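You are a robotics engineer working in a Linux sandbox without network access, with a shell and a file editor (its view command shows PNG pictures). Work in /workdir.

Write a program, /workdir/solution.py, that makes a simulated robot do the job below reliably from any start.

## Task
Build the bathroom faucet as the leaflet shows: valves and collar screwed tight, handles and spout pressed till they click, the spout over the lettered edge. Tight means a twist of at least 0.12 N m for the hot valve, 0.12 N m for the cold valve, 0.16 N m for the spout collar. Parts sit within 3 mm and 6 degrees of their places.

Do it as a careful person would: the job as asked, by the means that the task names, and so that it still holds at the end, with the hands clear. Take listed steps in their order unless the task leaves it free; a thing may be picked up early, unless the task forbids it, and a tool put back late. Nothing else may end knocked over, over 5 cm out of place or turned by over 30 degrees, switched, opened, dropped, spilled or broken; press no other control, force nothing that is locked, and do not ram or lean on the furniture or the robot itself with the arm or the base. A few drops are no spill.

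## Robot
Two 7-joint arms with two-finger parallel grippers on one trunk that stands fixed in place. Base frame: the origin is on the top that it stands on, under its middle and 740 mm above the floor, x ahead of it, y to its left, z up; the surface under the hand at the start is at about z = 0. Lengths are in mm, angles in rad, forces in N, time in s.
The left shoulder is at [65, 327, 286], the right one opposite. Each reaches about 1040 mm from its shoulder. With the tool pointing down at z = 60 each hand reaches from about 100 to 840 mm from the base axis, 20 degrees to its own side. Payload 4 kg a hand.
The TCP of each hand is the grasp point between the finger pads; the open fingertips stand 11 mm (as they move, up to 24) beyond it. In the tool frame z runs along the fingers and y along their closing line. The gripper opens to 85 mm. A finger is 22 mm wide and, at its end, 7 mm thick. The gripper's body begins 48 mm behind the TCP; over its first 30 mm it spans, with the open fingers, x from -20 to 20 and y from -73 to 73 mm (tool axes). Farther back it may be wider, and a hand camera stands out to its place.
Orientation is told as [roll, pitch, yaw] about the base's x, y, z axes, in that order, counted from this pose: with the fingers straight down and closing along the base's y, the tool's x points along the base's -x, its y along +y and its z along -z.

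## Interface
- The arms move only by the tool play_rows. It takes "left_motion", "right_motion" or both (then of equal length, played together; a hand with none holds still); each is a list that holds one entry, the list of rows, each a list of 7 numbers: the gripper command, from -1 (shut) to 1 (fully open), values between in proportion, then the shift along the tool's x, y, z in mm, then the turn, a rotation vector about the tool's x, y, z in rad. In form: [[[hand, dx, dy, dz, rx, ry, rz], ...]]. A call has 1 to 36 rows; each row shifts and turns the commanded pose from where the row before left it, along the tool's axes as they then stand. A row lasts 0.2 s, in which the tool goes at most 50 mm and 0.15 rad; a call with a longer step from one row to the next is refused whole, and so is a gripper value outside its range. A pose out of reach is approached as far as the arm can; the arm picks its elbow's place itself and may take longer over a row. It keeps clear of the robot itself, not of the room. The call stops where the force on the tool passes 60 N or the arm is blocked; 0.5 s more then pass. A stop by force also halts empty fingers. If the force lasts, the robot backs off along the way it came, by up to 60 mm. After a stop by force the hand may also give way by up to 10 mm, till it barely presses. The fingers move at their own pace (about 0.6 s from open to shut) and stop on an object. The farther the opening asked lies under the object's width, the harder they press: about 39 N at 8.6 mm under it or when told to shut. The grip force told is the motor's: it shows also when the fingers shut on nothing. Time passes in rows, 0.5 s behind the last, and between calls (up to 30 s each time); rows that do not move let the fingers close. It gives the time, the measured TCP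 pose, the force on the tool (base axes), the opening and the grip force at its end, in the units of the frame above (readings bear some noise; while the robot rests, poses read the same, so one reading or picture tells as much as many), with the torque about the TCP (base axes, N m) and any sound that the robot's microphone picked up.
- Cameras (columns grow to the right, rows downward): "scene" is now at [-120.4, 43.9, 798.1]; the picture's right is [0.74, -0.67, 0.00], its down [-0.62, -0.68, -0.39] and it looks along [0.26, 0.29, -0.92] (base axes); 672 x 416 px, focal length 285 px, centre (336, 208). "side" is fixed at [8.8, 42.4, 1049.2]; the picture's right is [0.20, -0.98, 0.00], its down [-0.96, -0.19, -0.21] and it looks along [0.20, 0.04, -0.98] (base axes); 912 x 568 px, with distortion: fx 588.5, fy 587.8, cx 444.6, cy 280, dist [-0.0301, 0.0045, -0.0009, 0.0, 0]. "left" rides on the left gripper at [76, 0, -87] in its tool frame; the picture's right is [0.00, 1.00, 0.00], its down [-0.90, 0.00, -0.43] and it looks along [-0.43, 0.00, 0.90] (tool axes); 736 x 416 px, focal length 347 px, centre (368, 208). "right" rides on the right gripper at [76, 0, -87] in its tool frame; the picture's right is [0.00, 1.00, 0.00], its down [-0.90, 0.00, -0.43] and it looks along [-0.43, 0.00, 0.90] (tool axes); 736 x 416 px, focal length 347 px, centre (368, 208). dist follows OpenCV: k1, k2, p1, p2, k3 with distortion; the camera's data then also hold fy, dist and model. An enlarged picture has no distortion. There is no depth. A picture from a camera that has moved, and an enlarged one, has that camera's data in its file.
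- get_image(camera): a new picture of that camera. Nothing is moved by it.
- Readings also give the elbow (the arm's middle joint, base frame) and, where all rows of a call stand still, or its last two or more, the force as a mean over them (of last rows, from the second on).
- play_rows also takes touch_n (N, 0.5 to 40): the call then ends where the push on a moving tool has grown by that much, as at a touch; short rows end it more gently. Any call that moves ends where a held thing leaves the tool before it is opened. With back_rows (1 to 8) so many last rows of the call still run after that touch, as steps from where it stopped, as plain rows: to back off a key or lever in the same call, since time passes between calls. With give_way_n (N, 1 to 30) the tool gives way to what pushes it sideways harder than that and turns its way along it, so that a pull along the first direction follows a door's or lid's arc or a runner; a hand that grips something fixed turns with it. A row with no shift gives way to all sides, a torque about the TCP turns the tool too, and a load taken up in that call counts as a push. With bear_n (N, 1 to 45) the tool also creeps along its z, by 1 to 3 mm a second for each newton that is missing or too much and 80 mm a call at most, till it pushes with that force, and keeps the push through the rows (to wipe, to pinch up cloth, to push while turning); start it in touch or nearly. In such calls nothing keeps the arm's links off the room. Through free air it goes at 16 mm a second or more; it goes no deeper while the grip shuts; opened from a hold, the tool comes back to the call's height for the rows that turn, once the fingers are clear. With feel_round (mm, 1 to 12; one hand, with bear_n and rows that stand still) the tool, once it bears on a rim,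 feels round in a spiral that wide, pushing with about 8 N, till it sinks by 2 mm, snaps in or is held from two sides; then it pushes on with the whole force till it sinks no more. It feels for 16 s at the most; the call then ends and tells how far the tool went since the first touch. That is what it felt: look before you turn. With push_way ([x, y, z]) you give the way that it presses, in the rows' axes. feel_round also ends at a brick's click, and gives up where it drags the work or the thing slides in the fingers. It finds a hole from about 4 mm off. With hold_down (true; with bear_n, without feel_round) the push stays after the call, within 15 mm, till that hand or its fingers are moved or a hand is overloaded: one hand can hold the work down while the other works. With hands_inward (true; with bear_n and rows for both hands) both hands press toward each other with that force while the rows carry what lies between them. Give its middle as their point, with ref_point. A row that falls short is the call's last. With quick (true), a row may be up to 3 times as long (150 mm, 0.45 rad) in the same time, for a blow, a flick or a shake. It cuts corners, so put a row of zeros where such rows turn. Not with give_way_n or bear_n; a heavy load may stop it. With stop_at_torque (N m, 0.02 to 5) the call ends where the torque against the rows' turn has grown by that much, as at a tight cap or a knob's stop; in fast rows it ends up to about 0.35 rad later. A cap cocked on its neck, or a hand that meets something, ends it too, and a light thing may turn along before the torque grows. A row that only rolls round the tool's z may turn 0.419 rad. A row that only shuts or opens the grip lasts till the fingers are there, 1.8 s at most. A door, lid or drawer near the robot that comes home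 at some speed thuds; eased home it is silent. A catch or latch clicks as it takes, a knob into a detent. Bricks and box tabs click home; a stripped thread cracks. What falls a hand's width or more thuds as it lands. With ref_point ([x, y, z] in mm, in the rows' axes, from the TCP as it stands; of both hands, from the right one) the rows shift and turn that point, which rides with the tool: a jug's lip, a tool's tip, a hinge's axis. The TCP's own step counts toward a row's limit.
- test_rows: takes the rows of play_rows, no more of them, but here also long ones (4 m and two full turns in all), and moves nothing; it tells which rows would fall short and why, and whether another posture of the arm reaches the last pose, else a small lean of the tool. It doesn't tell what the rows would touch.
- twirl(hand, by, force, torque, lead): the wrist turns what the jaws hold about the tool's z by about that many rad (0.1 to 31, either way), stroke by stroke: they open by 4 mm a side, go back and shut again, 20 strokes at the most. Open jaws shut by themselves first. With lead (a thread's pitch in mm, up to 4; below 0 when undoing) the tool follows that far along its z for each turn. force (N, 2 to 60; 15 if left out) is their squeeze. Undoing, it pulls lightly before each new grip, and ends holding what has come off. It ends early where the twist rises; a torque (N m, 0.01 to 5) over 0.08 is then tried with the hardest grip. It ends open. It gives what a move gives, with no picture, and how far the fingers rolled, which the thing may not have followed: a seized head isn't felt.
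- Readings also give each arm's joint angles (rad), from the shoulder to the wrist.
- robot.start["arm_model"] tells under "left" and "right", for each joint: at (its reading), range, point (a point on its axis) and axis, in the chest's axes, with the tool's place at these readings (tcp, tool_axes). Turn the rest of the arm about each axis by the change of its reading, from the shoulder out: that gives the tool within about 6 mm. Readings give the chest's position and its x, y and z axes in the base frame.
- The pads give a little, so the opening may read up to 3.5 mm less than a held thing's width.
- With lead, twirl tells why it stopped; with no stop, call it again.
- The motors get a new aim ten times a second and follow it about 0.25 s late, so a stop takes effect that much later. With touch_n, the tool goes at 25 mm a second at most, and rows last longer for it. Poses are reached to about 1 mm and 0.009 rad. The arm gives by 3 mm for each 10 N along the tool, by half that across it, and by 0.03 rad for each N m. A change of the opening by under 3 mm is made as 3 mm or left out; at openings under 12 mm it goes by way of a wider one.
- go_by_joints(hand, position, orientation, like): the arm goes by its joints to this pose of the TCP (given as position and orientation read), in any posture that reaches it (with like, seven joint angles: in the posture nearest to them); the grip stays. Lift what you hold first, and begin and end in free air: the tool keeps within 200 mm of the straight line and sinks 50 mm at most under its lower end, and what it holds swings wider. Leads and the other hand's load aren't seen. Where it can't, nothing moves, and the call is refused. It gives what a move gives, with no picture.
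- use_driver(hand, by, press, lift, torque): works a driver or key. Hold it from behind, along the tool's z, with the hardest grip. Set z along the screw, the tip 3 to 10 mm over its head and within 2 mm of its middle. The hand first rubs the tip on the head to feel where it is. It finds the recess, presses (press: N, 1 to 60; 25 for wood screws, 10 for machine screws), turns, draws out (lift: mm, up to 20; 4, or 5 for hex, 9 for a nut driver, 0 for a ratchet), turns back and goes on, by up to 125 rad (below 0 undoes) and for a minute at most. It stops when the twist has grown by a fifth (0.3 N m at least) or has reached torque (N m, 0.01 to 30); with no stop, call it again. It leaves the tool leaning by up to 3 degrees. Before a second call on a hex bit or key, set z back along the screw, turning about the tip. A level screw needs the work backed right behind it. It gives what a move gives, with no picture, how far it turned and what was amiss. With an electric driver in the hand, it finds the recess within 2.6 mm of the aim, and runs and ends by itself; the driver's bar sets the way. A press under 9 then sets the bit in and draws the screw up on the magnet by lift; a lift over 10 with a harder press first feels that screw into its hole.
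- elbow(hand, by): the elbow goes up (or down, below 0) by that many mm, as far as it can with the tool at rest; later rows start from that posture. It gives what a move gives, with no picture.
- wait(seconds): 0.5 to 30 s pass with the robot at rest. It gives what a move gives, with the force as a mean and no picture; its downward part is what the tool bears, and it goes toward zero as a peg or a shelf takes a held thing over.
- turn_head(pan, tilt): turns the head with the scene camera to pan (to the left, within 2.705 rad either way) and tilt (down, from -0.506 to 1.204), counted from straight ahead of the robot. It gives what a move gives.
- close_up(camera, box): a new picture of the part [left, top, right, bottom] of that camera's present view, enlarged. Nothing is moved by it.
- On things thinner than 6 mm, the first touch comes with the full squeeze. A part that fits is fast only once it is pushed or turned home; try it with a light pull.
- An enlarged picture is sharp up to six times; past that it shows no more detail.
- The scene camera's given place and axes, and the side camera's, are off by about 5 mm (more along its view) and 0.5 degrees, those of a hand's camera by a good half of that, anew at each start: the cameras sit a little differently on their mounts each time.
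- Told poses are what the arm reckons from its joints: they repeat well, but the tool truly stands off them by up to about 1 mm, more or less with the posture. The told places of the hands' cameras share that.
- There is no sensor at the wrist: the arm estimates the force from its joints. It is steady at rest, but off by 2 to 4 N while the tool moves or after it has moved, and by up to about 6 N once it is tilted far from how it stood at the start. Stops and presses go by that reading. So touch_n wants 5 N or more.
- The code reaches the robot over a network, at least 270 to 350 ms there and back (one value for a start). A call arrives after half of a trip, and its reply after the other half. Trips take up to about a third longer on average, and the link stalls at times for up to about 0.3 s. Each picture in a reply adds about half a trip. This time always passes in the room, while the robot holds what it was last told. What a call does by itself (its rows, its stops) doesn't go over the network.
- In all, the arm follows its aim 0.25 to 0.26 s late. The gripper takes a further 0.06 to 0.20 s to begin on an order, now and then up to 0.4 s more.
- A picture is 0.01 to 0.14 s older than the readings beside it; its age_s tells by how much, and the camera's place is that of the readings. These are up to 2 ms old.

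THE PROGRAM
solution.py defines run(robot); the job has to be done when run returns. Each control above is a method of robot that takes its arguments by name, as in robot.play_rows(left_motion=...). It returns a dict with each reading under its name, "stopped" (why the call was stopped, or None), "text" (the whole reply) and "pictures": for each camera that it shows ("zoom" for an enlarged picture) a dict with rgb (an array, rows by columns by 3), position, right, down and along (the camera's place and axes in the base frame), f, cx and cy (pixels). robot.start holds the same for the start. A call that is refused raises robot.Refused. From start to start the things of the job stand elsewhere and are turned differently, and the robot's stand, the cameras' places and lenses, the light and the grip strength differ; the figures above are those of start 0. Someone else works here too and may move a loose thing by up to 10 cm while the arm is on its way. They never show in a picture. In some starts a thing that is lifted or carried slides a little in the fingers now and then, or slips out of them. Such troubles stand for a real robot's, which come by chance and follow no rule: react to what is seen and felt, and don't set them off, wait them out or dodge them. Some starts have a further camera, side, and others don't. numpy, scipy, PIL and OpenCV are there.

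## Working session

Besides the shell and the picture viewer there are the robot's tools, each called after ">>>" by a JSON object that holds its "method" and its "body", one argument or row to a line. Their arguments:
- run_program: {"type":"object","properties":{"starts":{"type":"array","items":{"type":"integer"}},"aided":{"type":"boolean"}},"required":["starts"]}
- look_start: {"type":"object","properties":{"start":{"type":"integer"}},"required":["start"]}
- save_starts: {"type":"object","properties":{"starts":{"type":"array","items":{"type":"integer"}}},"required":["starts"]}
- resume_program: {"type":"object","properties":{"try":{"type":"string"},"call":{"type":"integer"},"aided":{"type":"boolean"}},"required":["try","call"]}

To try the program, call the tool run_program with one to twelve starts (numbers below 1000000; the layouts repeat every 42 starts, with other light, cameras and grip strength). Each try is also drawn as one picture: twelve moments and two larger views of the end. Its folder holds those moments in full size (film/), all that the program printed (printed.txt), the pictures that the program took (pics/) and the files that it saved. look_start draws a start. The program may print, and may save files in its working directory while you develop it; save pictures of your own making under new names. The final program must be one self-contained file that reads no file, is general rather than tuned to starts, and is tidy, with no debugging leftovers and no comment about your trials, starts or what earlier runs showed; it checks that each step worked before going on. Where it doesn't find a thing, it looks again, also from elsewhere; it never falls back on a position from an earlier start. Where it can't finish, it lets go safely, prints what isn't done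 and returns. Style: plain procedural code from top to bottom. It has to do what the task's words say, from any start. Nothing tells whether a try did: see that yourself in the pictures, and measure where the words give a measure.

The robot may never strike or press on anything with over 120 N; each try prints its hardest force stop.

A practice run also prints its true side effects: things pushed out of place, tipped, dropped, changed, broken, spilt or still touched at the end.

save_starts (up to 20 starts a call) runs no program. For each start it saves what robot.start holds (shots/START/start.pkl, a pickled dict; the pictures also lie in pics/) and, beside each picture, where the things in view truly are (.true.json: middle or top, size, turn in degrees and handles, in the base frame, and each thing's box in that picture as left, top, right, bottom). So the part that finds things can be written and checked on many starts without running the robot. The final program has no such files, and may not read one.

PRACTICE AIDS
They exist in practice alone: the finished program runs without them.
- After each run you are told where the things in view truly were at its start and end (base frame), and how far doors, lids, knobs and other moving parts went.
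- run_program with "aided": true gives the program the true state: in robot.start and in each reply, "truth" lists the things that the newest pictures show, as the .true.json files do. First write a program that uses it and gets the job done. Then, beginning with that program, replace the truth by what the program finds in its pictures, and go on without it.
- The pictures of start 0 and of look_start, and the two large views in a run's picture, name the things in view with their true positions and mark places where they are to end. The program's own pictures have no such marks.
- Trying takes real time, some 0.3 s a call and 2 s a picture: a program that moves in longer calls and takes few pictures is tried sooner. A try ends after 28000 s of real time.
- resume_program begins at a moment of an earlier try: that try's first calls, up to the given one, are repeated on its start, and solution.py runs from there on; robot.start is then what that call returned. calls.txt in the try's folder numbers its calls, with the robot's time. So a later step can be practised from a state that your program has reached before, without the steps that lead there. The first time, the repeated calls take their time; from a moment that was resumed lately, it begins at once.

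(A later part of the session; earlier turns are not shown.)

```bash
cd /workdir; sed -n 520,1060p solution.py
```

```text
    return rows


def play(hand, rows, **options):
    """Play rows and keep track of the commanded pose; returns the last reply."""
    for first in range(0, len(rows), 36):
        reply = call("play_rows", **{hand + "_motion": [rows[first:first + 36]]}, **options)
        for row in rows[first:first + 36]:
            S.aim[hand] = S.aim[hand] @ frame(row[1:4], rot(row[4:]))
        far, angle = gap(S.aim[hand], tool_pose(hand))
        if reply["stopped"] or "bear_n" in options or far > 6 or angle > 0.06:
            S.aim[hand] = tool_pose(hand)
        if reply["stopped"]:
            break
    return reply


def glide(hand, *poses, step=45.0, turn=0.13, **options):
    """Move the tool straight through the poses."""
    return play(hand, rows_through(hand, poses, step, turn), **options)


def set_opening(hand, width):
    S.grip[hand] = float(np.clip(2 * width / FULL_WIDTH - 1, -1, 1))
    return play(hand, [[S.grip[hand], 0, 0, 0, 0, 0, 0]])


def present_balls(hand):
    balls = hand_balls(opening(hand))
    if S.held and S.held.hand == hand:
        balls = np.vstack([balls, load_balls(S.held.name, S.held.in_tool)])
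    return balls


def travel(hand, goal):
    """Go by the joints, round everything known, to a posture."""
    if len(S.bumps) > 2:
        raise Trouble("the arms keep meeting something unseen")
    for posture in route(hand, goal, present_balls(hand), things_about() + robot_about(hand) + S.fences + S.bumps):
        hop(hand, posture)


def go_by_joints(hand, posture):
    pose = forward(hand, posture)[0][0]
    reply = call("go_by_joints", hand=hand, position=pose[:3, 3].tolist(), like=posture.tolist(),
                 orientation=Rotation.from_matrix(pose[:3, :3] @ TOOL_DOWN).as_euler("xyz").tolist())
    S.aim[hand] = tool_pose(hand) if reply["stopped"] else pose
    return reply["stopped"]


def hop(hand, posture, splits=3):
    """Go straight by the joints, in halves where the robot won't; if the arm meets something, back off and note it."""
    start = joints(hand)
    if np.abs(posture - start).max() < 0.004:
        return
    way = forward(hand, joint_line(start, posture, 0.1))[0]
    tcp = way[:, :3, 3]
    bulge = np.linalg.norm(tcp - np.linspace(tcp[0], tcp[-1], len(tcp)), axis=1).max()
    if not splits or (bulge < 130 and tcp[:, 2].min() > min(tcp[0, 2], tcp[-1, 2]) - 35):
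        try:
            stopped = go_by_joints(hand, posture)
        except S.robot.Refused as refusal:
            if not splits:
                raise Trouble(f"the {hand} arm can't go there: {refusal}")
        else:
            if stopped and "left the tool" not in stopped:
                here = tool_pose(hand)[:3, 3]
                S.bumps += placed(frame(here + 70 * unit(tcp[-1] - here)), [(0, 0, -70, 70, 70, 70, 70)])
                go_by_joints(hand, start)
            if stopped:
                raise Trouble(f"the {hand} arm was stopped: {stopped}")
            if np.linalg.norm(np.diff(forward(hand, [posture, joints(hand)])[1][:, 3], axis=0)) > 60:
                raise Trouble(f"the {hand} arm took another posture")
            return
    hop(hand, (start + posture) / 2, splits - 1)
    hop(hand, posture, splits - 1)


def park(hand):
    """Hold the arm up and back, out of the other's way and out of the head camera's view."""
    if not parked(hand):
        travel(hand, np.r_[PARKED[:6], math.copysign(PARKED[6], joints(hand)[6])])


def parked(hand):
    return np.abs(joints(hand) - PARKED)[:6].max() < 0.1


def go(stance):
    """Make room for the arm and bring it to the first pose of a planned way."""
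    park(other(stance.hand))
    travel(stance.hand, stance.posture)


def begin(robot):
    S.robot, S.now, S.held, S.clicks, S.chance = robot, robot.start, None, 0, 0
    S.things, S.last_seen, S.plates, S.toppled, S.done = {}, {}, {}, set(), []
    S.head_error, S.misses, S.fences, S.bumps = np.eye(4), [], [], []
    S.random = np.random.default_rng(0)
    S.arms = {hand: arm_model(hand) for hand in HANDS}
    S.posts = placed(np.eye(4), [(0, 0, -50, 720, 33, 33, 33)]
                     + [(*arm.shoulder[:2], -50, 290, 54, 54, 54) for arm in S.arms.values()])
    S.offsets = {hand: [] for hand in HANDS}
    S.mount = {hand: MOUNT for hand in HANDS}
    S.aim = {hand: tool_pose(hand) for hand in HANDS}
    S.grip = {hand: 1.0 for hand in HANDS}


# ---------------------------------------------------------------- pictures and outlines

def view_of(picture):
    axes = Rotation.from_matrix(np.c_[picture["right"], picture["down"], picture["along"]]).as_matrix()
    return SimpleNamespace(pose=frame(picture["position"], axes), f=picture["f"], rgb=picture["rgb"], maps={},
                           middle=np.array([picture["cx"], picture["cy"]]) - 0.5, hiding=[],
                           clear=np.ones(picture["rgb"].shape[:2], np.uint8),
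                           soft=cv2.GaussianBlur(picture["rgb"].astype(np.float32), (0, 0), 0.9))


def project(view, points):
    seen = (points - view.pose[:3, 3]) @ view.pose[:3, :3]
    return view.middle + view.f * seen[..., :2] / np.maximum(seen[..., 2:], 1.0)


def rays(view, pixels):
    seen = (np.asarray(pixels, float) - view.middle) / view.f
    return unit(np.concatenate([seen, np.ones_like(seen[..., :1])], -1) @ view.pose[:3, :3].T)


def in_picture(view, pixels, margin=3):
    return ((pixels > margin) & (pixels < np.array(view.rgb.shape[1::-1]) - 1 - margin)).all(-1)


def snap(camera, point=None, radius=None):
    """A new picture, enlarged to show a ball about a point if one is given, and what of the robot is in it."""
    if point is None:
        view = view_of(call("get_image", camera=camera)["pictures"][camera])
    else:
        lens = S.robot.start["pictures"][camera]
        size = np.array(lens["rgb"].shape[1::-1], float)
        seen = apply(inverse(S.head if camera == "scene" else tool_pose(camera) @ S.mount[camera]), point)
        depth = max(seen[2], 40)
        half = size / 2 * np.clip(2 * radius * lens["f"] / depth / size[1], 1 / 6, 1)
        middle = np.clip((lens["cx"], lens["cy"]) + lens["f"] * seen[:2] / depth, half, size - half)
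        view = view_of(call("close_up", camera=camera, box=np.r_[middle - half, middle + half].tolist())["pictures"]["zoom"])
    view.hiding = trunk_solids()
    for hand in HANDS:
        view.hiding += arm_solids(hand, joints(hand))[:2 if hand == camera else None]
    if camera == "scene":
        S.head, view.pose = view.pose, S.head_error @ view.pose
    else:
        # The told place of a hand's camera is steadier than the tool's reading, but stands off it a little.
        tool = view.pose @ inverse(MOUNT)
        S.offsets[camera].append(S.now[camera + "_position"] - tool[:3, 3])
        view.tool = S.aim[camera] = moved(tool, np.mean(S.offsets[camera][:6], 0))
        view.pose = view.tool @ S.mount[camera]
        view.hiding += finger_solids(view.tool, opening(camera))
    return view


def ring(middle, radius, axes=(X, Y), span=2 * math.pi, step=2.2):
    count = max(12, int(radius * span / step))
    a = span * (np.arange(count)[:, None] + 0.5) / count
    return (middle + radius * (np.cos(a) * axes[0] + np.sin(a) * axes[1]), np.cos(a) * axes[1] - np.sin(a) * axes[0])


def line(a, b, step=2.2):
    a, b = np.array(a, float), np.array(b, float)
    count = max(2, int(np.linalg.norm(b - a) / step))
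    return a + (b - a) * (np.arange(count)[:, None] + 0.5) / count, np.tile(unit(b - a), (count, 1))


def oblong(x0, x1, y0, y1, z, step=4.0):
    corners = [(x0, y0, z), (x1, y0, z), (x1, y1, z), (x0, y1, z)]
    return [line(corners[k - 1], corners[k], step) for k in range(4)]


def bars(kind):
    """A thing's round bars: colour, points and tangents along the middle, radius."""
    found = [(colour, *line((x, y, z0), (x, y, z1)), r) for colour, x, y, z0, z1, r in WALLS.get(kind, ())]
    return found + [("grey", *ring(BEND_MIDDLE, BEND_RADIUS, (X, Z), math.pi, 3), 7.9)] * (kind == "spout")


@functools.cache
def edges(kind, rough=False):
    """Points, tangents and offsets of a thing's edges; the side of a bar is offset from its middle."""
    curves = [ring((x, y, z), r) for x, y, z, r in RIMS.get(kind, ())]
    if kind == "plate":
        curves += oblong(-56, -36, 50, 100, 18.2) + oblong(-56, -36, -100, -50, 18.2)
        curves += oblong(-65, 65, -130, 130, 17, 1.5) * rough
    if kind == "valve":
        corners = [rot(Z * k * math.pi / 3) @ X * HEX_CORNER for k in range(6)]
        curves += [line(corners[k - 1] + Z * z, corners[k] + Z * z, 3) for k in range(6) for z in (12, 28)]
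        curves += [line(corner + Z * 12, corner + Z * 28, 3) for corner in corners]
    if kind.endswith("block"):
        _, _, _, top, hx, hy, _ = SOLIDS[kind][0]
        curves += oblong(-hx, hx, -hy, hy, top)
    if kind == "leaflet":
        slope = rot(Y * (LEAFLET_LEAN - math.pi / 2)).T
        curves += [(points @ slope, along @ slope) for points, along in oblong(0, 297, -210, 210, 0, 8)]
    curves = [(points, along, 0 * points[:, :1]) for points, along in curves]
    curves += [(points, along, 0 * points[:, :1] + side) for colour, points, along, r in bars(kind)
               for side in (r, -r) if (kind, colour) != ("valve", "tint")]
    return [np.vstack(part)[::1 + rough * sum(map(len, part)) // 70] for part in zip(*curves)]


def outline(kind, eye):
    """Points and tangents along a thing's edges in its own frame, as seen from the eye."""
    points, along, offset = edges(kind)
    across = unit(np.cross(along, eye - points))
    toward = np.cross(across, along)
    share = np.minimum(np.abs(offset) / np.maximum(((eye - points) * toward).sum(1, keepdims=True), 1), 0.9)
    return points + np.abs(offset) * share * toward + offset * np.sqrt(1 - share ** 2) * across, along


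def unhidden(points, eye, solids):
    """Which points the eye sees past the solids."""
    steps = np.array([1.2, 2.5, 4.5, 7, 10, 14, 19, 25, 32, 40, 50, 62, 76, 92])[:, None, None]
    return distance(solids, points + steps * unit(eye - points)).min(0) > -0.45


def finger_solids(tool, width):
    tip = fingertip(width)
    return placed(tool, [(0, s * (width / 2 + dy), tip - z0, tip - z1, hx, hy, 0) for s in (1, -1)
                         for dy, z0, z1, hx, hy in ((3.7, 40, 0, 12, 4.2), (14, 75, 36, 19, 15))])


def find_edges(view, points, tangents, reach):
    """For each model point: the nearest edge across its curve, the normal there, a weight, and pixels per mm."""
    pixels = project(view, points)
    along = unit(project(view, points + 0.2 * tangents) - pixels)
    normal = along[:, ::-1] * (1, -1)
    scale = view.f / np.maximum((points - view.pose[:3, 3]) @ view.pose[:3, 2], 1)
    most = int(np.clip(reach * np.median(scale), 3, 80)) + 1
    steps = np.arange(-most - 1, most + 2)
    profile = 0
    for aside in (-1.5, 0, 1.5):
        at = (pixels[:, None] + steps[:, None] * normal[:, None] + aside * along[:, None]).astype(np.float32)
        profile = profile + cv2.remap(view.soft, at, None, cv2.INTER_LINEAR, borderMode=cv2.BORDER_REPLICATE) / 3
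    slope = np.linalg.norm(profile[:, 2:] - profile[:, :-2], axis=2) / 2
    peaks = (slope[:, 1:-1] >= slope[:, 2:]) & (slope[:, 1:-1] >= slope[:, :-2])
    merit = peaks * np.sqrt(slope[:, 1:-1]) * np.exp(-0.5 * (steps[2:-2] / (0.7 * most)) ** 2)
    best, each = merit.argmax(1) + 1, np.arange(len(points))
    a, b, c = slope[each, best - 1], slope[each, best], slope[each, best + 1]
    offset = np.clip(steps[1:-1][best] + 0.5 * (a - c) / np.minimum(a - 2 * b + c, -1e-6), -most, most)
    weight = in_picture(view, pixels) * (merit.max(1) > 0) * np.clip((b - 1.5) / 5, 0, 1)
    return pixels + normal * offset[:, None], normal, weight, scale


def nudge(x):
    return frame(x[:3], rot(x[3:6]))


def fit(name, views, pose, spread, reaches=(3, 2, 1.2, 0.8, 0.5), screens=(), mount_spread=None):
    """Lay a thing's outline on the edges in the views.

    The pose may change by about `spread` (shift along and turn about the base axes); with mount_spread the
    camera may move on its mount too.  Gives the pose, the share of the outline that lies on edges, and the
    camera's move."""
    kind = kind_of(name)
    spread = np.r_[spread, np.zeros(6) if mount_spread is None else mount_spread]
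    free, x = np.flatnonzero(spread), np.zeros(12)
    pivot = middle_of(name, pose)

    def state(x):
        return (moved(turned(pose, x[3:6], pivot), x[:3]),
                [SimpleNamespace(**{**vars(view), "pose": view.pose @ nudge(x[6:])}) for view in views])

    def misses(x):
        now, cameras = state(x)
        return np.concatenate([((project(camera, apply(now, points)) - at) * normal).sum(1) / scale
                               for camera, (points, at, normal, _, scale) in zip(cameras, matches)])

    for reach in reaches:
        now, cameras = state(x)
        matches, whole = [], 0
        for camera in cameras:
            eye = camera.pose[:3, 3]
            points, tangents = outline(kind, apply(inverse(now), eye))
            at = apply(now, points)
            seen = unhidden(at, eye, solids_of(name, now))
            whole += seen.sum()
            seen &= unhidden(at, eye, screens) & (look_up(camera, camera.clear, project(camera, at))[1] > 0)
            seen[0] |= not seen.any()
            points, tangents = points[seen], tangents[seen]
            matches.append((points, *find_edges(camera, apply(now, points), tangents @ now[:3, :3].T, reach)))
        miss, sure = misses(x), np.concatenate([match[3] for match in matches])
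        slopes = np.stack([(misses(x + 1e-3 * spread[k] * np.eye(12)[k]) - miss) * 1e3 for k in free], 1)
        step = np.zeros(len(free))
        for tight in (1, 0.6, 0.4, 0.3, 0.3):
            weight = sure / (1 + ((miss + slopes @ step) / (tight * reach)) ** 2) ** 2 / (0.4 * reach + 0.3) ** 2
            step = -np.linalg.solve(slopes.T @ (slopes * weight[:, None]) + np.eye(len(free)),
                                    slopes.T @ (weight * miss) + x[free] / spread[free])
        x[free] += step * spread[free]
    close = np.abs(miss + slopes @ step) < 0.3 + 0.25 / np.concatenate([match[4] for match in matches])
    return SimpleNamespace(pose=state(x)[0], match=(close * sure).sum() / max(len(sure), 0.6 * whole),
                           mount=nudge(x[6:]))


# ---------------------------------------------------------------- finding things in a picture

def ramp(x, low, high):
    return np.clip((x - low) / (high - low), 0, 1)


def colour_map(view, colour):
    """How well each pixel fits a colour, from 0 to 1."""
    if colour not in view.maps:
        hue, saturation, value = cv2.split(cv2.cvtColor(view.soft, cv2.COLOR_RGB2HSV))
        red, green, blue = cv2.split(view.soft + 4)
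        table = ramp(1 - (red + blue) / (2 * green), 0.06, 0.13)
        plain = (1 - table) * ramp(saturation, 0.5, 0.35)
        if colour in HUES:
            middle, width = HUES[colour]
            fits = ramp(np.abs((hue - middle + 180) % 360 - 180), width + 4, width - 4) * ramp(saturation, 0.24, 0.36)
        elif colour == "table":
            fits = table * (hue > 70) * (hue < 175) * (saturation < 0.5)
        elif colour == "black":
            fits = np.maximum(ramp(value, 45, 30), plain * ramp(value, 120, 80))
        else:
            fits = plain * ramp(value, 35, 60)
        view.maps[colour] = fits
    return view.maps[colour]


def edge_field(view, blur):
    """The doubled direction of the edges near each pixel, of length 1 where there is one clear edge."""
    blur = 1.3 ** round(math.log(max(blur, 0.8), 1.3))
    if blur not in view.maps:
        soft = cv2.GaussianBlur(view.soft, (0, 0), 0.35 * blur)
        gx, gy = (cv2.Sobel(soft, -1, k, 1 - k) / 8 for k in (1, 0))
        xx, yy, xy = (cv2.GaussianBlur(g.sum(2), (0, 0), 0.7 * blur) for g in (gx * gx, gy * gy, gx * gy))
        view.maps[blur] = np.dstack([yy - xx, -2 * xy]) / (xx + yy + 40 / blur ** 1.3)[..., None]
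    return view.maps[blur]


def cover_up(view, solids, outlined=()):
    """Note which pixels are not taken up by the solids, nor by the edges of the outlined ones."""
    view.clear = np.ones(view.rgb.shape[:2], np.uint8)
    a = (np.arange(12)[:, None] + 0.5) * math.pi / 6
    around = np.c_[np.cos(a), np.sin(a)]
    for k, (pose, (hx, hy, hz, r)) in enumerate([*solids, *outlined]):
        rim = np.sign(around) * (hx - r, hy - r) + r * around
        points = apply(pose, [[(x, y, z) for x, y in rim] for z in np.linspace(-hz, hz, 7)])
        depth, pixels = (points - view.pose[:3, 3]) @ view.pose[:3, 2], project(view, points).astype(np.int32)
        if k < len(solids) and (depth > 15).sum() > 2:
            cv2.fillConvexPoly(view.clear, cv2.convexHull(pixels[depth > 15]), 0)
        elif depth.min() > 15:
            cv2.polylines(view.clear, pixels[::6], True, 0, round(view.f * (4 / depth.mean() + 0.006)))
    return view


def look_up(view, image, pixels):
    """The image's values at the pixels, and which of them are in clear sight."""
    x, y = (np.clip(pixels[..., k] + 0.5, 0, n - 1).astype(int) for k, n in enumerate(view.clear.shape[::-1]))
    return image[y, x], view.clear[y, x] * in_picture(view, pixels, 1)


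@functools.cache
def patches(name):
    """Coloured points on a thing: colour, points, the axes of their faces or bars, radius of the bar."""
    kind = kind_of(name)
    found = [(colour, ring((x, y, z), r, step=99)[0][::2], np.tile(Z * way, (6, 1)), 0)
             for colour, x, y, z, r, way in FACES.get(kind, ())]
    found += [(colour, points[1::2], along[1::2], r) for colour, points, along, r in bars(kind)]
    tint = "red" if name.startswith("hot") else "blue"
    return [(tint if colour == "tint" else colour, *rest) for colour, *rest in found]


def upper_patches(name, poses):
    """For each patch: its colour, its points at each pose, and which of them face up."""
    for colour, points, axes, radius in patches(name):
        rise = poses[:, 2, :3] @ axes.T
        at = poses[:, None, :3, 3] + points @ poses[:, :3, :3].transpose(0, 2, 1) + 0.8 * radius * Z
        yield colour, at, np.abs(rise) < 0.6 if radius else rise > 0.6


def colour_score(name, view, poses):
    """How well the colours of the upper faces fit, for each pose; it falls where much is out of sight."""
    sums = {}
    for colour, at, upper in upper_patches(name, poses):
        fits, seen = look_up(view, colour_map(view, colour), project(view, at))
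        sums[colour] = sums.get(colour, 0) + np.array([fits * seen * upper, seen * upper, upper]).sum(2)
    fits, seen, upper = np.array(list(sums.values())).transpose(1, 0, 2)
    return (fits / np.maximum(seen, 0.6 * upper + 1e-6)).sum(0) / np.maximum((upper > 0).sum(0), 1)


def edge_fits(name, view, poses, grain, curves=None):
    """For each pose and point of the outline: how well the edges run along it, whether it is seen, its pixel."""
    points, along, offset = curves or edges(kind_of(name), True)
    seen = (inverse(view.pose) @ poses).transpose(0, 2, 1)
    points, along = seen[:, None, 3, :3] + points @ seen[:, :3, :3], along @ seen[:, :3, :3]
    depth = np.maximum(points[..., 2:], 1)
    along = unit(along[..., :2] - along[..., 2:] * points[..., :2] / depth)
    pixels = view.middle + view.f * (points[..., :2] + offset * along[..., ::-1] * (1, -1)) / depth
    field, seen = look_up(view, edge_field(view, 0.6 * grain * view.f / np.median(depth)), pixels)
    x, y = along.transpose(2, 0, 1)
    return (field[..., 0] * (x * x - y * y) + field[..., 1] * 2 * x * y) * seen, seen, pixels


def edge_score(name, view, poses, grain, curves=None):
    fits, seen, _ = edge_fits(name, view, poses, grain, curves)
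    return fits.sum(1) / np.maximum(seen.sum(1), 0.7 * seen.shape[1])


def attitudes(name, toppled):
    """Poses over the origin in which the thing is set out, and those in which it may lie after a fall."""
    kind = kind_of(name)
    headings = [flat(0, 0, a) for a in np.arange(GRAINS[kind][1]) * 2 * math.pi / GRAINS[kind][1]]
    if kind not in GRIPS:
        return headings
    grip = GRIPS[kind]
    middle, on_side = frame((0, 0, -grip.height)), frame((0, 0, grip.width / 2 - (kind == "valve") * 1.7))
    if kind == "spout":
        rolls = [frame((0, 0, 10.5), rot(X * a)) @ middle for a in (math.pi / 2, -math.pi / 2)]
        return [turn @ pose for turn in headings for pose in [frame(Z * 5)] + rolls * toppled]
    lying = [turn @ on_side @ frame(axes=rot(Y * (math.pi / 2 - 0.08 * (kind == "rod")))) @ middle for turn in headings]
    if kind == "valve":
        leaning = [turn @ frame(Z * 16, rot(Y * 1.12)) @ middle @ flat(0, 0, a) for turn in headings for a in (0, 0.35, 0.7)]
        return [flat(0, 0, a) for a in (0, 0.35, 0.7)] * toppled + lying + leaning
    if kind == "rod":
        return [frame(Z * 4)] + lying * toppled
    return [np.eye(4)] + ([frame(Z * SOLIDS[kind][0][3], rot(X * math.pi))] + lying) * toppled


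def guesses(name, view, within):
    """Poses at which the thing's colours fit the picture; `within` tells at which points it may be."""
    grain, found, spots = GRAINS[kind_of(name)][0], [], {}
    eye, supports = view.pose[:3, 3], things_about([*PARTS, "leaflet", "wall"])
    for level, pose in itertools.product(LEVELS if name in S.toppled else [0], attitudes(name, name in S.toppled)):
        pose = moved(pose, Z * level)
        colour, at = next((c, at[upper]) for c, at, upper in upper_patches(name, pose[None]) if upper.any())
        anchor = at[len(at) // 2]
        key = colour, round(anchor[2]), level
        if key not in spots:
            step = max(1, int(0.5 * grain * view.f / max(eye[2], 100)))
            fits = cv2.dilate(colour_map(view, colour), np.ones((2 * step + 1,) * 2)) * view.clear
            ways = rays(view, np.argwhere(fits[::step, ::step] > 0.5)[:, ::-1] * step)
            ways = ways[ways[:, 2] < -0.3]
            points = grain * np.unique(((eye + ways * (anchor[2] - eye[2]) / ways[:, 2:])[:, :2] / grain).round(), axis=0)
            under = np.c_[points, np.full(len(points), level)]
            spots[key] = points[within(under) & ((distance(supports, under) < 12) | (level == 0))]
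        poses = np.tile(pose, (len(spots[key]), 1, 1))
        poses[:, :2, 3] += spots[key] - anchor[:2]
        if 0.2 < pose[2, 2] < 0.8:
            poses = poses[distance(supports, poses[:, :3, 3] + 36 * pose[:3, 2] - 10 * Z) < 6]
        fits = colour_score(name, view, poses) * possible(name, poses)
        found.append((poses[fits > 0.55], fits[fits > 0.55]))
    poses, fits = (np.concatenate(part) for part in zip(*found))
    best = np.argsort(-fits)[:12000]
    return poses[best], fits[best]


def shortlist(name, poses, scores, count, apart):
    """The best poses that differ from each other."""
    marks = poses[:, None, :3, 3] + np.array([(0, 0, 0), (0, 0, 30), (0, 30 * (name not in ROUND), 0)]) @ poses[:, :3, :3].transpose(0, 2, 1)
    chosen = []
    while len(chosen) < count and len(scores) and scores.max() > 0.1:
        chosen.append(poses[scores.argmax()])
        scores = scores * (np.abs(marks - marks[scores.argmax()]).max((1, 2)) > apart)
    return chosen


def shown_edges(name, view, pose, screens=()):
    """The edges that neither the thing itself nor the screens hide at this pose."""
    kind, eye = kind_of(name), view.pose[:3, 3]
    if kind == "plate":
        return edges(kind, True)
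    if kind in ("rod", "spout") and pose[2, 2] > 0.9 and "spout block" in S.things:
        screens = [*screens, *solids_of("spout block", S.things["spout block"])]
    points = apply(pose, outline(kind, apply(inverse(pose), eye))[0])
    seen = np.flatnonzero(unhidden(points, eye, [*solids_of(name, pose), *screens]))
    return [part[seen[::1 + len(seen) // 110]] for part in edges(kind)]


def nudged(pose, steps, pivot):
    """The pose after each of the steps: a shift, and a turn about the pivot."""
    changes = np.tile(np.eye(4), (len(steps), 1, 1))
    changes[:, :3, :3] = Rotation.from_rotvec(steps[:, 3:]).as_matrix()
    changes[:, :3, 3] = pivot + steps[:, :3]
    return changes @ moved(pose, -pivot)


def shake(name, view, pose, spread, grain):
    """Improve a rough pose by trying many near it, ever closer; it rises along the line of sight."""
    curves, pivot = shown_edges(name, view, pose), middle_of(name, pose)
    sight = view.pose[:3, 3] - pivot
    slope = sight / sight[2] - Z
    mean, spread = np.zeros(6), np.array(spread, float)
    for blur in (1.3, 1, 0.8, 0.6, 0.5):
        steps = mean + spread * S.random.normal(size=(150, 6)) * (np.arange(150) > 0)[:, None]
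        poses = nudged(pose, steps + steps[:, 2:3] * np.r_[slope, 0, 0, 0], pivot)
        scores = edge_score(name, view, poses, blur * grain, curves) * colour_score(name, view, poses)
        best = steps[np.argsort(-scores)[:10]]
        mean, spread = best.mean(0), 0.7 * best.std(0) + 0.25 * spread
    return poses[scores.argmax()]


def judge(name, view, found):
    """Give a fit its quality, from 0 to 1, by its edges and colours.

    A stout part needs edges on all sides, and a lying rod the same ground on both."""
    kind, poses = kind_of(name), found.pose[None]
    fits, seen, pixels = (part[0] for part in edge_fits(name, view, poses, 0.5 * GRAINS[kind][0], shown_edges(name, view, found.pose)))
    found.colour, found.edge = colour_score(name, view, poses)[0], fits.sum() / max(seen.sum(), 0.7 * len(seen))
    found.quality = (found.match + found.edge) / 2 * ramp(found.colour, 0.35, 0.85)
    if kind in GRIPS and GRIPS[kind].stands:
        side = (np.arctan2(*(pixels - (pixels.min(0) + pixels.max(0)) / 2).T) // (math.pi / 4)).astype(int) % 8
        sides = sorted(fits[side == k].sum() / seen[side == k].sum() for k in range(8) if seen[side == k].sum() > 1)
        found.quality *= len(sides) > 3 and ramp(np.mean(sides[:len(sides) // 2]), 0, 0.35)
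    if kind == "rod" and found.pose[2, 2] < 0.9:
        stem, aside = apply(found.pose, line(Z * 5, Z * 50)[0]), 9 * unit(np.cross(found.pose[:3, 2], Z))
        one, two = (look_up(view, colour_map(view, "table"), project(view, stem + s * aside))[0].mean() for s in (1, -1))
        found.quality *= ramp(abs(one - two), 0.7, 0.3)
    return found


def settle(name, view, pose):
    """Fit a rough pose to the picture: resting flat if that fits, else also raised or leaning."""
    grain, headings = GRAINS[kind_of(name)]
    turn = (name not in ROUND or "valve" in name or abs(pose[2, 2]) < 0.95) * 3 / headings
    screens, fits = things_about([name, "wall"]), []
    for rise, tilt in [(0, 0), (3, 0.2), (10, 0.25)][:3 if name in S.toppled else 2 if "valve" in name[-5:] else 1]:
        spread = np.array([grain, grain, rise + 0.5, tilt, tilt, turn])
        rough = shake(name, view, pose, spread, grain)
        found = judge(name, view, fit(name, [view], rough, spread, (0.6 * grain, 1.2, 0.8, 0.5), screens))
        if rise:
            found.quality -= 0.3 * tilt + ((load_balls(name, found.pose) @ (0, 0, 1, -0.9)).min() < -5)
        fits.append(found)
        if found.quality > 0.55:
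            break
    return max(fits, key=lambda found: found.quality)


def track(name, view, pose, spread, pivot, screens=()):
    """The best fit near a known pose, by the edges alone: glare may wash out the colours."""
    poses = nudged(pose, S.random.normal(size=(8000, 6)) * spread * S.random.uniform(0.2, 1.3, (8000, 1)), pivot)
    scores = edge_score(name, view, poses, 0.9, shown_edges(name, view, pose, screens))
    spread = np.minimum(spread, (1.5, 1.5, 2.5, 0.04, 0.04, 0.03))
    fits = [fit(name, [view], each, spread, (1, 0.8, 0.6, 0.5, 0.4), screens)
            for each in [pose] + shortlist(name, poses, scores, 12, 2)]
    best = max(fits, key=lambda found: found.match + 0.04 * (found is fits[0]))
```

```bash
cd /workdir; sed -n 1060,1610p solution.py
```

```text
    best = max(fits, key=lambda found: found.match + 0.04 * (found is fits[0]))
    return best


def spot(name, view, within):
    """The best fit of the thing in the picture, clear of the other things, or None."""
    tall = [s for thing in ("leaflet", "spout") if thing != name and thing in S.things for s in solids_of(thing, S.things[thing])]
    cover_up(view, view.hiding + tall)
    if name in S.toppled:
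        # Lying parts are easily mistaken for lines of the plate and the leaflet.
        plate = S.things["plate"]
        cover_up(view, view.hiding + tall + placed(plate, LABELS), placed(plate, SOLIDS["plate"][:3] + LABELS) + tall[:1])
    poses, scores = guesses(name, view, within)
    grain = GRAINS[kind_of(name)][0]
    for k in range(0, len(poses), 3000):
        scores[k:k + 3000] *= edge_score(name, view, poses[k:k + 3000], grain)
    fits = [settle(name, view, pose) for pose in shortlist(name, poses, scores, 6 if name in S.toppled else 3, 3 * grain)]
    best = max((f for f in fits if possible(name, f.pose[None])[0]), key=lambda found: found.quality, default=None)
    return best


def misses_at(name, poses):
    """How often the part was sought in vain at each pose."""
    return sum(np.linalg.norm(middle_of(name, poses) - place, axis=-1) < 20 for thing, place in S.misses if thing == name)


def possible(name, poses):
    """Which poses are not taken by another thing; rod and spout stand only in their block."""
    others = things_about([name, "wall"] + (["plate", *BLOCKS] if name in PARTS else list(PARTS)))
    free = distance(others, middle_of(name, poses)) > 7
    if name in PARTS:
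        fixed = solids_of("plate", S.things["plate"]) + trunk_solids()
        free &= distance(fixed, middle_of(name, poses)) > GRIPS[kind_of(name)].width / 2 - 5
    free &= misses_at(name, poses) < 2
    if name in ("rod", "spout") and "spout block" in S.things:
        foot = np.abs(apply(inverse(S.things["spout block"]), poses[:, :3, 3]))
        free &= (np.linalg.norm(foot - BLOCK_HOLE, axis=1) < 18) | (poses[:, 2, 2] < 0.9)
    if name == "leaflet":
        free &= poses[:, :3, 0] @ S.things["plate"][:3, 0] > 0.93
    return free


# ---------------------------------------------------------------- choosing grasps and rests

def backed(pose, by=HOVER):
    return pose @ frame((0, 0, -by))


def seat(name, height):
    """The part's pose over its place on the plate, at this height."""
    return S.things["plate"] @ flat(SEATS[name].x, SEATS[name].y, math.pi * (name == "spout"), height)


def holds(name, pose):
    """Where the part can be gripped: each a grip, and a frame whose z is the bar that the jaws close across.

    It is fitted by the first; the others serve to get a lying part out of a tight spot."""
    kind = kind_of(name)
    if abs(pose[2, 2]) > 0.7:
        return [(GRIPS[kind], pose)]
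    if kind == "spout":
        bends = [pose @ frame(BEND_MIDDLE, rot(Y * a)) @ frame(-BEND_RADIUS * X) for a in (0.9, 1.57, 2.3)]
        return [(GRIPS["lying spout"], pose)] + [(GRIPS["bend"], bend) for bend in bends]
    length = SOLIDS[kind][-1][3]
    across = frame(apply(pose, Z * length / 2), rot(turn_onto(Z, np.cross(pose[:3, 2], Z))))
    return [(GRIPS[kind], pose), (SimpleNamespace(height=0, width=length, lowest=-99), across)]


def grasp_of(grip, bar, closing, lean):
    """The tool pose for a hold, closing along a level direction and leaning about it."""
    axis, axes = bar[:3, 2], rot(closing * lean) @ np.c_[np.cross(closing, -Z), closing, -Z]
    tip = apply(bar, (0, 0, grip.height)) + 10 * axes[:, 2]
    tip += axis * max(0, grip.lowest - (tip - bar[:3, 3]) @ axis + 11 * abs(axes[:, 0] @ axis)) * (axis[2] > -0.5)
    tip += Z * max(0, 2.2 - tip[2] + 11 * abs(axes[2, 0]))
    return frame(tip - fingertip(grip.width) * axes[:, 2], axes)


def closings(name, pose):
    """Level directions along which the jaws can close on the part, in groups that grip it alike."""
    if abs(pose[2, 2]) < (0.9 if name == "spout" else 0.99):
        return [[s * unit(np.cross(pose[:3, 2], Z))] for s in (1, -1)]
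    if name == "spout":
        return [[s * unit(pose[:3, 1] * (1, 1, 0))] for s in (1, -1)]
    return [[rot(Z * a) @ Y for a in TURNS]]


def in_grasp(name, pose, tool):
    """The part in the tool frame; a round part is given the turn that puts its y along the tool's y, or else x."""
    held = inverse(tool) @ pose
    return held if name == "spout" else held @ flat(0, 0, heading(held[int(abs(held[1, 2]) < 0.7), :2]) - math.pi / 2)


def stance(hand, paths, balls, solids):
    """The best of several tool paths for one hand, with its posture and cost, or None."""
    paths = [path for path in map(np.array, paths) if in_reach(hand, path).all()]
    if not paths:
        return None
    paths = np.array(paths)
    free = tool_clearance(paths.reshape(-1, 4, 4), balls, solids).reshape(len(paths), -1).min(1)
    reach = paths[:, 1, :3, 3] - S.arms[hand].wrist * paths[:, 1, :3, 2] - S.arms[hand].shoulder
    facing = (paths[:, 1, :3, 0] * unit(reach * (1, 1, 0))).sum(1)
    costs = 1 / (1 + np.maximum(free, 0)) + 0.1 * np.abs(facing) + np.abs(np.linalg.norm(reach, axis=1) - 500) / 500
    costs += S.chance * S.random.random(len(costs))
    found = []
    for k in [k for k in np.argsort(costs) if free[k] > 0][:16]:
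        best = best_posture(hand, paths[k], balls, solids)
        if best:
            found.append(SimpleNamespace(hand=hand, above=paths[k, 0], at=paths[k, 1], path=paths[k], posture=best[0],
                                         cost=costs[k] + best[1] + 0.15 * parked(hand) + S.chance * S.random.random()))
        if len(found) == 3:
            break
    return min(found, key=lambda f: f.cost, default=None)


def surroundings(hand, name):
    return things_about([name]) + robot_about(hand, PARKED) + S.bumps


def either_hand(name, paths, balls):
    """The better of the two hands' stances for work on this part, or None."""
    found = [stance(hand, paths, balls, surroundings(hand, name)) for hand in HANDS]
    return min(filter(None, found), key=lambda f: f.cost, default=None)


def lift_for(name):
    return 45 if name in ("rod", "spout") else 22


def fit_for_fitting(name, grip, pose, tool):
    """Whether the tool is near enough to the part's axis; the rod's stem must not hide behind its knob."""
    sight = angle_between(pose[:3, 2], (tool @ MOUNT)[:3, 3] - apply(pose, Z * grip.height))
    return angle_between(pose[:3, 2], -tool[:3, 2]) <= grip.slant and (name != "rod" or sight > 0.22)


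def picks(name, pose, to_fit):
    """The ways to take the part where it is: all, or those by which it can be fitted."""
    tilt, solids = angle_between(pose[:3, 2], Z), {hand: surroundings(hand, name) for hand in HANDS}
    for hold, (grip, bar) in enumerate(holds(name, pose)[:1 if to_fit else None]):
        leans = LEANS[:7 if hold else None] + (tilt, -tilt) * (0.14 < tilt < 0.9)
        for lean, group in itertools.product(leans, closings(name, bar)):
            tools = [grasp_of(grip, bar, closing, lean) for closing in group]
            palm = distance(solids_of(name, pose), apply(tools[0], [(x, 0, -62) for x in (-15, 0, 15)])).min()
            for hand in HANDS if palm > 20 and (not to_fit or fit_for_fitting(name, grip, pose, tools[0])) else ():
                paths = [[backed(tool), tool, moved(tool, Z * lift_for(name))] for tool in tools]
                pick = stance(hand, paths, hand_balls(grip.width + JAW_ROOM), solids[hand])
                if pick:
                    pick.in_tool, pick.grip, pick.hold, pick.lean = in_grasp(name, pose, pick.at), grip, hold, lean
                    hides_its_end = name == "spout" and to_fit and pick.in_tool[0, 0] > 0
                    pick.cost += abs(lean) + 2 * lean ** 2 + 0.3 * (hold > 0) + 2 * hides_its_end
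                    yield pick


def set_down(name, pick, poses, rise):
    """The best way to bring the part, held as in this pick, straight down to one of the poses, or None."""
    tools = [tool for tool in np.array(poses) @ inverse(pick.in_tool) if tool[2, 2] < -0.3]
    place = stance(pick.hand, [[moved(tool, Z * rise), tool] for tool in tools],
                   hand_balls(pick.grip.width + JAW_ROOM), surroundings(pick.hand, name))
    if place:
        lean = angle_between(place.at[:3, 2], -Z)
        place.cost += lean + 2 * lean ** 2
    return place


def spun(name, pose):
    """The poses that are all the same for this part."""
    return [pose] if name == "spout" else [pose @ flat(0, 0, a) for a in TURNS]


def seat_poses(name):
    """The poses at which the part is let go in its place, and the height from which it comes down."""
    return spun(name, seat(name, SEATS[name].rest)), SEATS[name].entry - SEATS[name].rest + 20


def rests(name):
    """Poses on free table where the part can be put down to be taken anew; each as a list of equals."""
    spots = table_spots(30, 130) + 20 * Z
    room = distance(things_about([name]) + trunk_solids(), spots)
    reach = np.array([np.abs(np.linalg.norm(spots - arm.shoulder, axis=1) - 500) for arm in S.arms.values()])
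    chosen = []
    for k in np.argsort(reach.min(0) / 4 + reach.max(0) / 8 - np.minimum(room, 90) - np.minimum(spots[:, 0], 250) / 2):
        if room[k] > 45 + 45 * (name == "spout") and all(np.linalg.norm(spots[k] - c) > 100 for c in chosen):
            chosen.append(spots[k])
    for x, y, _ in chosen[:4] if GRIPS[kind_of(name)].stands else ():
        yield spun(name, flat(x, y))
    lying = [pose for pose in attitudes(name, True) if abs(pose[2, 2]) < 0.2]
    for x, y, _ in chosen[:4]:
        for pose in S.random.permutation(lying)[:14]:
            pose = moved(pose, (x, y, 0))
            yield [pose] if name == "spout" else [pose, pose @ flat(0, 0, math.pi)]


def best_way(name, options, poses, rise):
    """The cheapest of the first few picks from which the part can be set down at one of the poses, or None."""
    ways = []
    for pick in options:
        place = set_down(name, pick, poses, rise)
        if place:
            ways.append(SimpleNamespace(pick=pick, cost=pick.cost + place.cost, rests=[]))
        if len(ways) == (8 if kind_of(name) in ("valve", "spout") else 2):
            break
    return min(ways, key=lambda way: way.cost, default=None)


def straight_way(name, pose):
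    return best_way(name, picks(name, pose, True), *seat_poses(name))


def drag_shifts(name, pose):
    """Level shifts that leave the part freer for the jaws without running it into something, the best first."""
    grip, others = holds(name, pose)[0][0], things_about([name]) + trunk_solids()
    balls, hand = load_balls(name, pose), hand_balls(grip.width + JAW_ROOM)
    tools = np.array([grasp_of(grip, pose, closing, lean) for group in closings(name, pose)
                      for closing in group[::3] for lean in LEANS[:7]])

    def merit(shift):
        gaps = [(distance(others, balls[:, :3] + t * shift) - balls[:, 3]).min() for t in np.linspace(0, 2, 9)]
        free = [tool_clearance(moved(tools, t * shift), hand, others) for t in (0.7, 1.5)]
        edge = not on_table((pose[:3, 3] + 2 * shift)[None], 40)[0]
        return (np.log(np.exp(np.minimum(free, 0) / 6).sum()) + min(min(gaps[:6]) - min(gaps[0], 3), 0)
                - 5 * edge + (0.1 + S.chance / 2) * S.random.random())

    return sorted((rot(Z * a) @ X * 45 for a in TURNS), key=merit, reverse=True)


def way_by_rest(name, pose):
    """A way to a rest on the table from which the part can go on to its place, or None."""
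    options = sorted(picks(name, pose, False), key=lambda pick: pick.cost)
    for poses in rests(name) if options else ():
        able = [pick for pick in options if ((np.array(poses) @ inverse(pick.in_tool))[:, 2, 2] < -0.55).any()]
        if able and (straight_way(name, poses[0]) if pose[2, 2] > -0.5 else
                     any(pick.in_tool[2, 2] < -0.66 for pick in picks(name, poses[0], False))):
            way = best_way(name, able, poses, 45)
            if way:
                way.rests = [poses]
                return way
    return None


# ---------------------------------------------------------------- looking for things

def on_table(points, margin=10):
    place = apply(inverse(S.things["plate"]), points)[:, :2]
    return ((place > S.table[0] + margin) & (place < S.table[1] - margin)).all(1)


def table_spots(step, margin):
    """A grid on the table, as far as the arms reach."""
    low, high = S.table + [[margin], [-margin]]
    spots = apply(S.things["plate"], [(x, y, 0) for x in np.arange(low[0], high[0], step)
                                      for y in np.arange(low[1], high[1], step)])
    return spots[np.min([np.linalg.norm(spots - arm.shoulder, axis=1) for arm in S.arms.values()], 0) < 850]


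def near(point, radius):
    return lambda points: np.linalg.norm((points - point)[:, :2], axis=1) < radius


def in_sight(eye, points, solids):
    """Which points the eye sees past big things."""
    along = np.linspace(0.03, 0.85, 24)[:, None, None]
    return distance(solids, points + along * (eye - points)).min(0) > 0


def notice(name, view, within=on_table, least=SURE):
    """Note where the thing is, if the picture shows it."""
    found = spot(name, view, within)
    if found and found.quality > least:
        S.things[name], S.last_seen[name] = found.pose, middle_of(name, found.pose)
        return True
    return False


def missing():
    """What is still to be found; the plain grey covers come last, as other things may pass for them."""
    return sorted((name for name in (*BLOCKS, "spout", *ROUND) if name not in S.things), key=lambda name: "cover" in name)


def notice_missing(names, view):
    """Look for these things in the picture, rod and spout by way of their block; tells whether all parts are found."""
    if "spout block" not in names and {"rod", "spout"} & set(names):
        notice("spout block", view, least=0.5)
    for name in names:
        if not (name == "rod" and "spout block" in S.things and notice(name, view, near(S.things["spout block"][:3, 3], 60))):
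            notice(name, view)
    return all(name in S.things or name in BLOCKS for name in names)


def measure_table(view):
    """The table's edges in the plate's frame; the wall is taken to stand at the far one."""
    top = cv2.morphologyEx((colour_map(view, "table") > 0.5).astype(np.uint8), cv2.MORPH_OPEN, np.ones((3, 3)))
    pixels = np.argwhere(top)
    pieces, ways = cv2.connectedComponents(top)[1][tuple(pixels.T)], rays(view, pixels[:, ::-1])
    points = view.pose[:3, 3] + ways * view.pose[2, 3] / np.maximum(-ways[:, 2:], 0.05)
    points = apply(inverse(S.things["plate"]), points)[:, :2]
    points = points[np.isin(pieces, pieces[np.linalg.norm(points, axis=1) < 400])]
    S.table = np.percentile(points, [0.1, 99.7], axis=0)
    (near_edge, right), (far_edge, left) = S.table
    S.things["wall"] = S.things["plate"] @ frame(X * far_edge)
    S.fences = placed(S.things["plate"], [(x, y, 0, 250, 1000, 1000, 0)
                                          for x, y in ((near_edge - 1100, 0), (0, right - 1100), (0, left + 1100))])


def find_plate():
    """Find plate, table and leaflet with the head alone, before an arm moves."""
    for pan in (None, 0, 0.8, -0.8, 0.4, -0.4):
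        if pan is not None:
            call("turn_head", pan=pan, tilt=1.15)
        view = snap("scene")
        if notice("plate", view, near(np.zeros(3), 900), 0.15):
            rough = S.things.pop("plate")[:3, 3]
            if notice("plate", snap("scene", rough, 170), near(rough, 40), 0.33):
                measure_table(view)
                notice("leaflet", view)
                return
    raise Trouble("the plate is not to be seen")


def head_views(about):
    """Enlarged pictures from the head that cover the table, the nearest to a point first."""
    for hand in HANDS:
        park(hand)
    call("turn_head", pan=0.0, tilt=1.15)
    wide, spots = snap("scene"), table_spots(40, 20)
    spots = spots[in_picture(wide, project(wide, spots), 15)]
    while len(spots):
        nearest = spots[np.linalg.norm(spots - about, axis=1).argmin()]
        point = spots[np.linalg.norm(spots - nearest, axis=1) < 230].mean(0)
        view = snap("scene", point, 220)
        yield view
        spots = spots[~in_picture(view, project(view, spots), 35) & (spots != nearest).any(1)]


def viewpoints(hand, point, far, tips):
    """Postures, with their costs, from which the hand's camera has the point in the middle of its picture."""
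    solids, found = surroundings(hand, None), []
    for tip in tips:
        for yaw in TURNS[::2]:
            tool = frame(axes=rot(Z * yaw) @ TOOL_DOWN @ rot(Y * tip))
            tool = moved(tool, point - apply(tool @ MOUNT, (0, 0, far)))
            tall = [solid for solid in solids if distance([solid], point[None])[0] > 15]
            if in_sight((tool @ MOUNT)[:3, 3], point[None], tall)[0]:
                found += filter(None, [best_posture(hand, [tool], present_balls(hand) + (0, 0, 0, 10), solids)])
        if len(found) > 3:
            break
    return found


def look_at(point, far, chance=0.0, tips=(0.44, 0.1, 0.75, -0.2)):
    """Bring a hand's camera over the point and tell which; chance varies the choice of the viewpoint."""
    options = [SimpleNamespace(hand=hand, posture=posture, cost=cost + 0.5 * parked(hand) + (chance + S.chance) * S.random.random())
               for hand in HANDS for posture, cost in viewpoints(hand, point, far, tips)]
    for option in sorted(options, key=lambda option: option.cost)[:4]:
        with contextlib.suppress(Trouble):
            go(option)
            return option.hand
    return None


def hand_views(about, seen):
    """Pictures from the hands of what the views so far did not show, then of the whole table anew."""
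    for chance in (0, 3):
        spots = table_spots(30, 20) + 12 * Z
        spots = spots[distance(trunk_solids() + things_about(PARTS), spots) > 8]
        for _ in range(9):
            for view in seen:
                solids = view.hiding + things_about(["wall"])
                hidden = [~in_sight(view.pose[:3, 3], spots + shift, solids) for shift in ring(0, 15)[0][::3]]
                spots = spots[~in_picture(view, project(view, spots), 25) | np.any(hidden, 0)]
            if not len(spots):
                break
            apart = np.linalg.norm(spots[:, None] - spots, axis=2)
            point = spots[((apart < 130) @ np.exp(-np.linalg.norm(spots - about, axis=1) / 130)).argmax()]
            spots, hand, seen = spots[np.linalg.norm(spots - point, axis=1) > 50], look_at(point, 340, chance), []
            if hand:
                seen = [snap(hand)]
                yield seen[0]
        seen = []


def fit_mount(views):
    """The plate's pose and the camera's move on its mount that agree with all the views."""
    screens, rows, places = things_about(["plate"]), [], []
    for view in views:
        rough = shake("plate", cover_up(view, view.hiding), S.things["plate"], (9, 9, 4, 0, 0, 0.02), 5)
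        found = fit("plate", [view], rough, (3, 3, 3, 0, 0, 0.02), (2.5, 2, 1.2, 0.8), screens)
        rows.append(found.match ** 2 * np.c_[X, Y, -view.pose[:3, :3]])
        places.append(found.match ** 2 * (found.pose[:3, 3] - S.things["plate"][:3, 3]))
    x, y, *shift = np.linalg.lstsq(np.vstack([*rows, 0.02 * np.eye(5)]), np.r_[(*places, [0] * 5)], rcond=None)[0]
    for view in views:
        view.pose = view.pose @ frame(shift)
    rough = moved(S.things["plate"], (x, y, -S.things["plate"][2, 3]))
    found = fit("plate", views, rough, (3, 3, 0, 0, 0, 0.02), (3, 2, 1.2, 0.8, 0.5, 0.5), screens,
                (3, 3, 5, 0.006, 0.006, 0.006))
    found.mount = frame(shift) @ found.mount
    return found


def calibrate(hand):
    """Find how the hand's camera truly sits, and the plate's exact place, from pictures taken all round it."""
    park(other(hand))
    point = apply(S.things["plate"], (-10, 0, 40))
    for far in (270, 310, 240):
        round_it = sorted((posture for posture, _ in viewpoints(hand, point, far, (0, 0.3, -0.3, 0.5))), key=lambda q: q[6])
        views = []
        for k in np.unique(np.linspace(0, len(round_it) - 1, 4).round().astype(int)) if round_it else ():
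            with contextlib.suppress(Trouble):
                travel(hand, round_it[k])
                views.append(snap(hand, point, 95))
        found = views and fit_mount(views)
        if found and found.match > 0.4:
            if not S.plates:
                S.head_error = found.pose @ inverse(S.things["plate"])
                S.things = {name: S.head_error @ pose for name, pose in S.things.items()}
            S.plates[hand], S.mount[hand] = found.pose, S.mount[hand] @ found.mount
            return


def near_views(point, far, count):
    """Pictures of a place from the hands, enlarged and whole, from several sides."""
    for k in range(count):
        hand = look_at(point, far, 3 * (k > 0))
        if hand:
            yield snap(hand, point, 110)
            yield snap(hand)


def block_views(names):
    """Pictures of the spout block, if what stands in it is wanted: the spout may hide the rod."""
    if "spout block" in S.things and {"rod", "spout"} & set(names):
        yield from near_views(apply(S.things["spout block"], 60 * Z), 290, 3)


def survey():
    """Find all that is on the table."""
    find_plate()
    middle, seen = S.things["plate"][:3, 3], []
    for hand in HANDS:
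        park(hand)
    call("turn_head", pan=0.0, tilt=1.15)
    wide = snap("scene")
    notice("plate", snap("scene", middle, 170), near(middle, 40), 0.33)
    measure_table(wide)
    for name in BLOCKS:
        notice(name, wide, least=0.45)
    for pan in (0.4, -0.4, 0.8, -0.8):
        if notice("leaflet", wide, least=0.45):
            break
        call("turn_head", pan=pan, tilt=1.0)
        wide = snap("scene")
    for view in head_views(middle):
        seen.append(view)
        if notice_missing(missing(), view):
            break
    for hand in HANDS:
        calibrate(hand)
    for view in block_views(missing()):
        if notice_missing([name for name in missing() if name in ("rod", "spout")], view):
            break
    for view in itertools.islice(hand_views(middle, seen), 5) if set(missing()) - set(BLOCKS) else ():
        if notice_missing(missing(), view):
            break


def views_for(name):
    """Ever more pictures to look for a lost part in: where it was last, from the head, from all over the table."""
    about, seen = S.last_seen.get(name, S.things["plate"][:3, 3]) * (1, 1, 0) + 15 * Z, []
    yield from near_views(about, 330, int(name in S.last_seen))
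    yield from block_views([name])
    S.toppled.add(name)
    for view in head_views(about):
        seen.append(view)
        yield view
    yield from hand_views(about, seen)


def locate(name):
    """The part's pose; it is searched for if it is not known."""
    if name in S.last_seen and name not in S.things and near(seat(name, 0)[:3, 3], 60)(S.last_seen[name][None])[0]:
        sight_seat(None, name)
    if name not in S.things and not any(notice_missing([name], view) for view in views_for(name)):
        S.misses.clear()
        raise Trouble(f"the {name} is not to be found")
    return S.things[name]


def look_closer(hand, name):
    """Measure a part from over it, and see what has changed about it; tells whether it is still thereabouts."""
    place, size = middle_of(name, S.things[name]), 95 if name == "spout" else 50
    wide = snap(hand)
    for thing in (*BLOCKS, "spout", *ROUND):
        if thing != name and thing not in S.done:
            before = middle_of(thing, S.things[thing]) if thing in S.things else place
            if np.linalg.norm(before - place) < 220:
                notice(thing, wide, near(before, 150), 0.45)
    close = snap(hand, place, size)
    if notice(name, close, near(place, size), 0.33) or notice(name, wide, near(place, 160)):
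        return True
    pose = S.things.pop(name)
    found = track(name, close, pose, (4, 4, 0.5, 0, 0, 0.05), place, things_about(["wall"]))
    if found.match > 0.6:
        S.things[name] = found.pose
    else:
        S.misses.append((name, place))
    return name in S.things


def sight_plate(hand, name):
    """Lay the plate anew on a picture from over the part's place, so that the arm's own errors drop out."""
    view = snap(hand, seat(name, 45)[:3, 3], 85)
    screens = things_about(["plate"]) + (solids_of(name, view.tool @ S.held.in_tool) if S.held else [])
    known = S.plates.get(hand, S.things["plate"])
    found = fit("plate", [cover_up(view, view.hiding)], known, (1.5, 1.5, 0.7, 0, 0, 0.004), (2, 1.2, 0.8, 0.5), screens)
    S.things["plate"] = found.pose if found.match > 0.2 and gap(found.pose, known)[0] < 3.5 else known


def sight_load(in_doubt):
    """See how the part lies in the jaws: it may have shifted, or swung about the closing line.

    A valve's depth and tilt show poorly, so it is taken to lie as it was gripped unless there is cause for doubt."""
    held = S.held
    name, height = ("spout end", 30) if held.name == "spout" else (held.name, 0.6 * held.grip.height)
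    pads, valve = Z * (fingertip(held.grip.width) - 12), kind_of(name) == "valve"
    for size in (45, 90):
        view = snap(held.hand, apply(S.aim[held.hand] @ held.in_tool, Z * height), size)
        view.pose = S.mount[held.hand]
        cover_up(view, finger_solids(np.eye(4), opening(held.hand)))
        best = max((track(name, view, held.in_tool @ flat(0, 0, roll), (2, 0.5, 5, 0.015, 0.2, 0), pads)
                    for roll in TURNS[:4 if valve else 1]), key=lambda found: found.match)
        if best.match > 0.5:
            shift = middle_of(name, best.pose) - middle_of(name, held.in_tool)
            aside = np.linalg.norm(np.cross(shift, unit(pads - MOUNT[:3, 3])))
            if in_doubt or not valve or aside > 1.5 or angle_between(best.pose[:3, 2], held.in_tool[:3, 2]) > 0.16:
                held.in_tool = in_grasp(held.name, best.pose, np.eye(4))
            return


def seated(name, view):
    """Note the part's pose if the picture shows it standing in its place."""
    heights, kind = SEATS[name], kind_of(name)
    pose = seat(name, (heights.rest + heights.home) / 2)
    spread = (0.5, 0.5, 1 + (heights.rest - heights.home) / 2, 0.008, 0.008, {"valve": 0.5, "spout": 0.15}.get(kind, 0))
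    best = track(name, cover_up(view, view.hiding), pose, spread, pose[:3, 3], things_about([name, "wall"]))
    if best.match < {"spout": 0.45, "rod": 0.68}.get(name, 0.55):
        return False
    S.things[name] = best.pose
    return True


def sight_seat(hand, name):
    """The part's pose in the plate's frame, seen from here or else from other sides; None if it is not in its place."""
    point = middle_of(name, seat(name, SEATS[name].rest))
```

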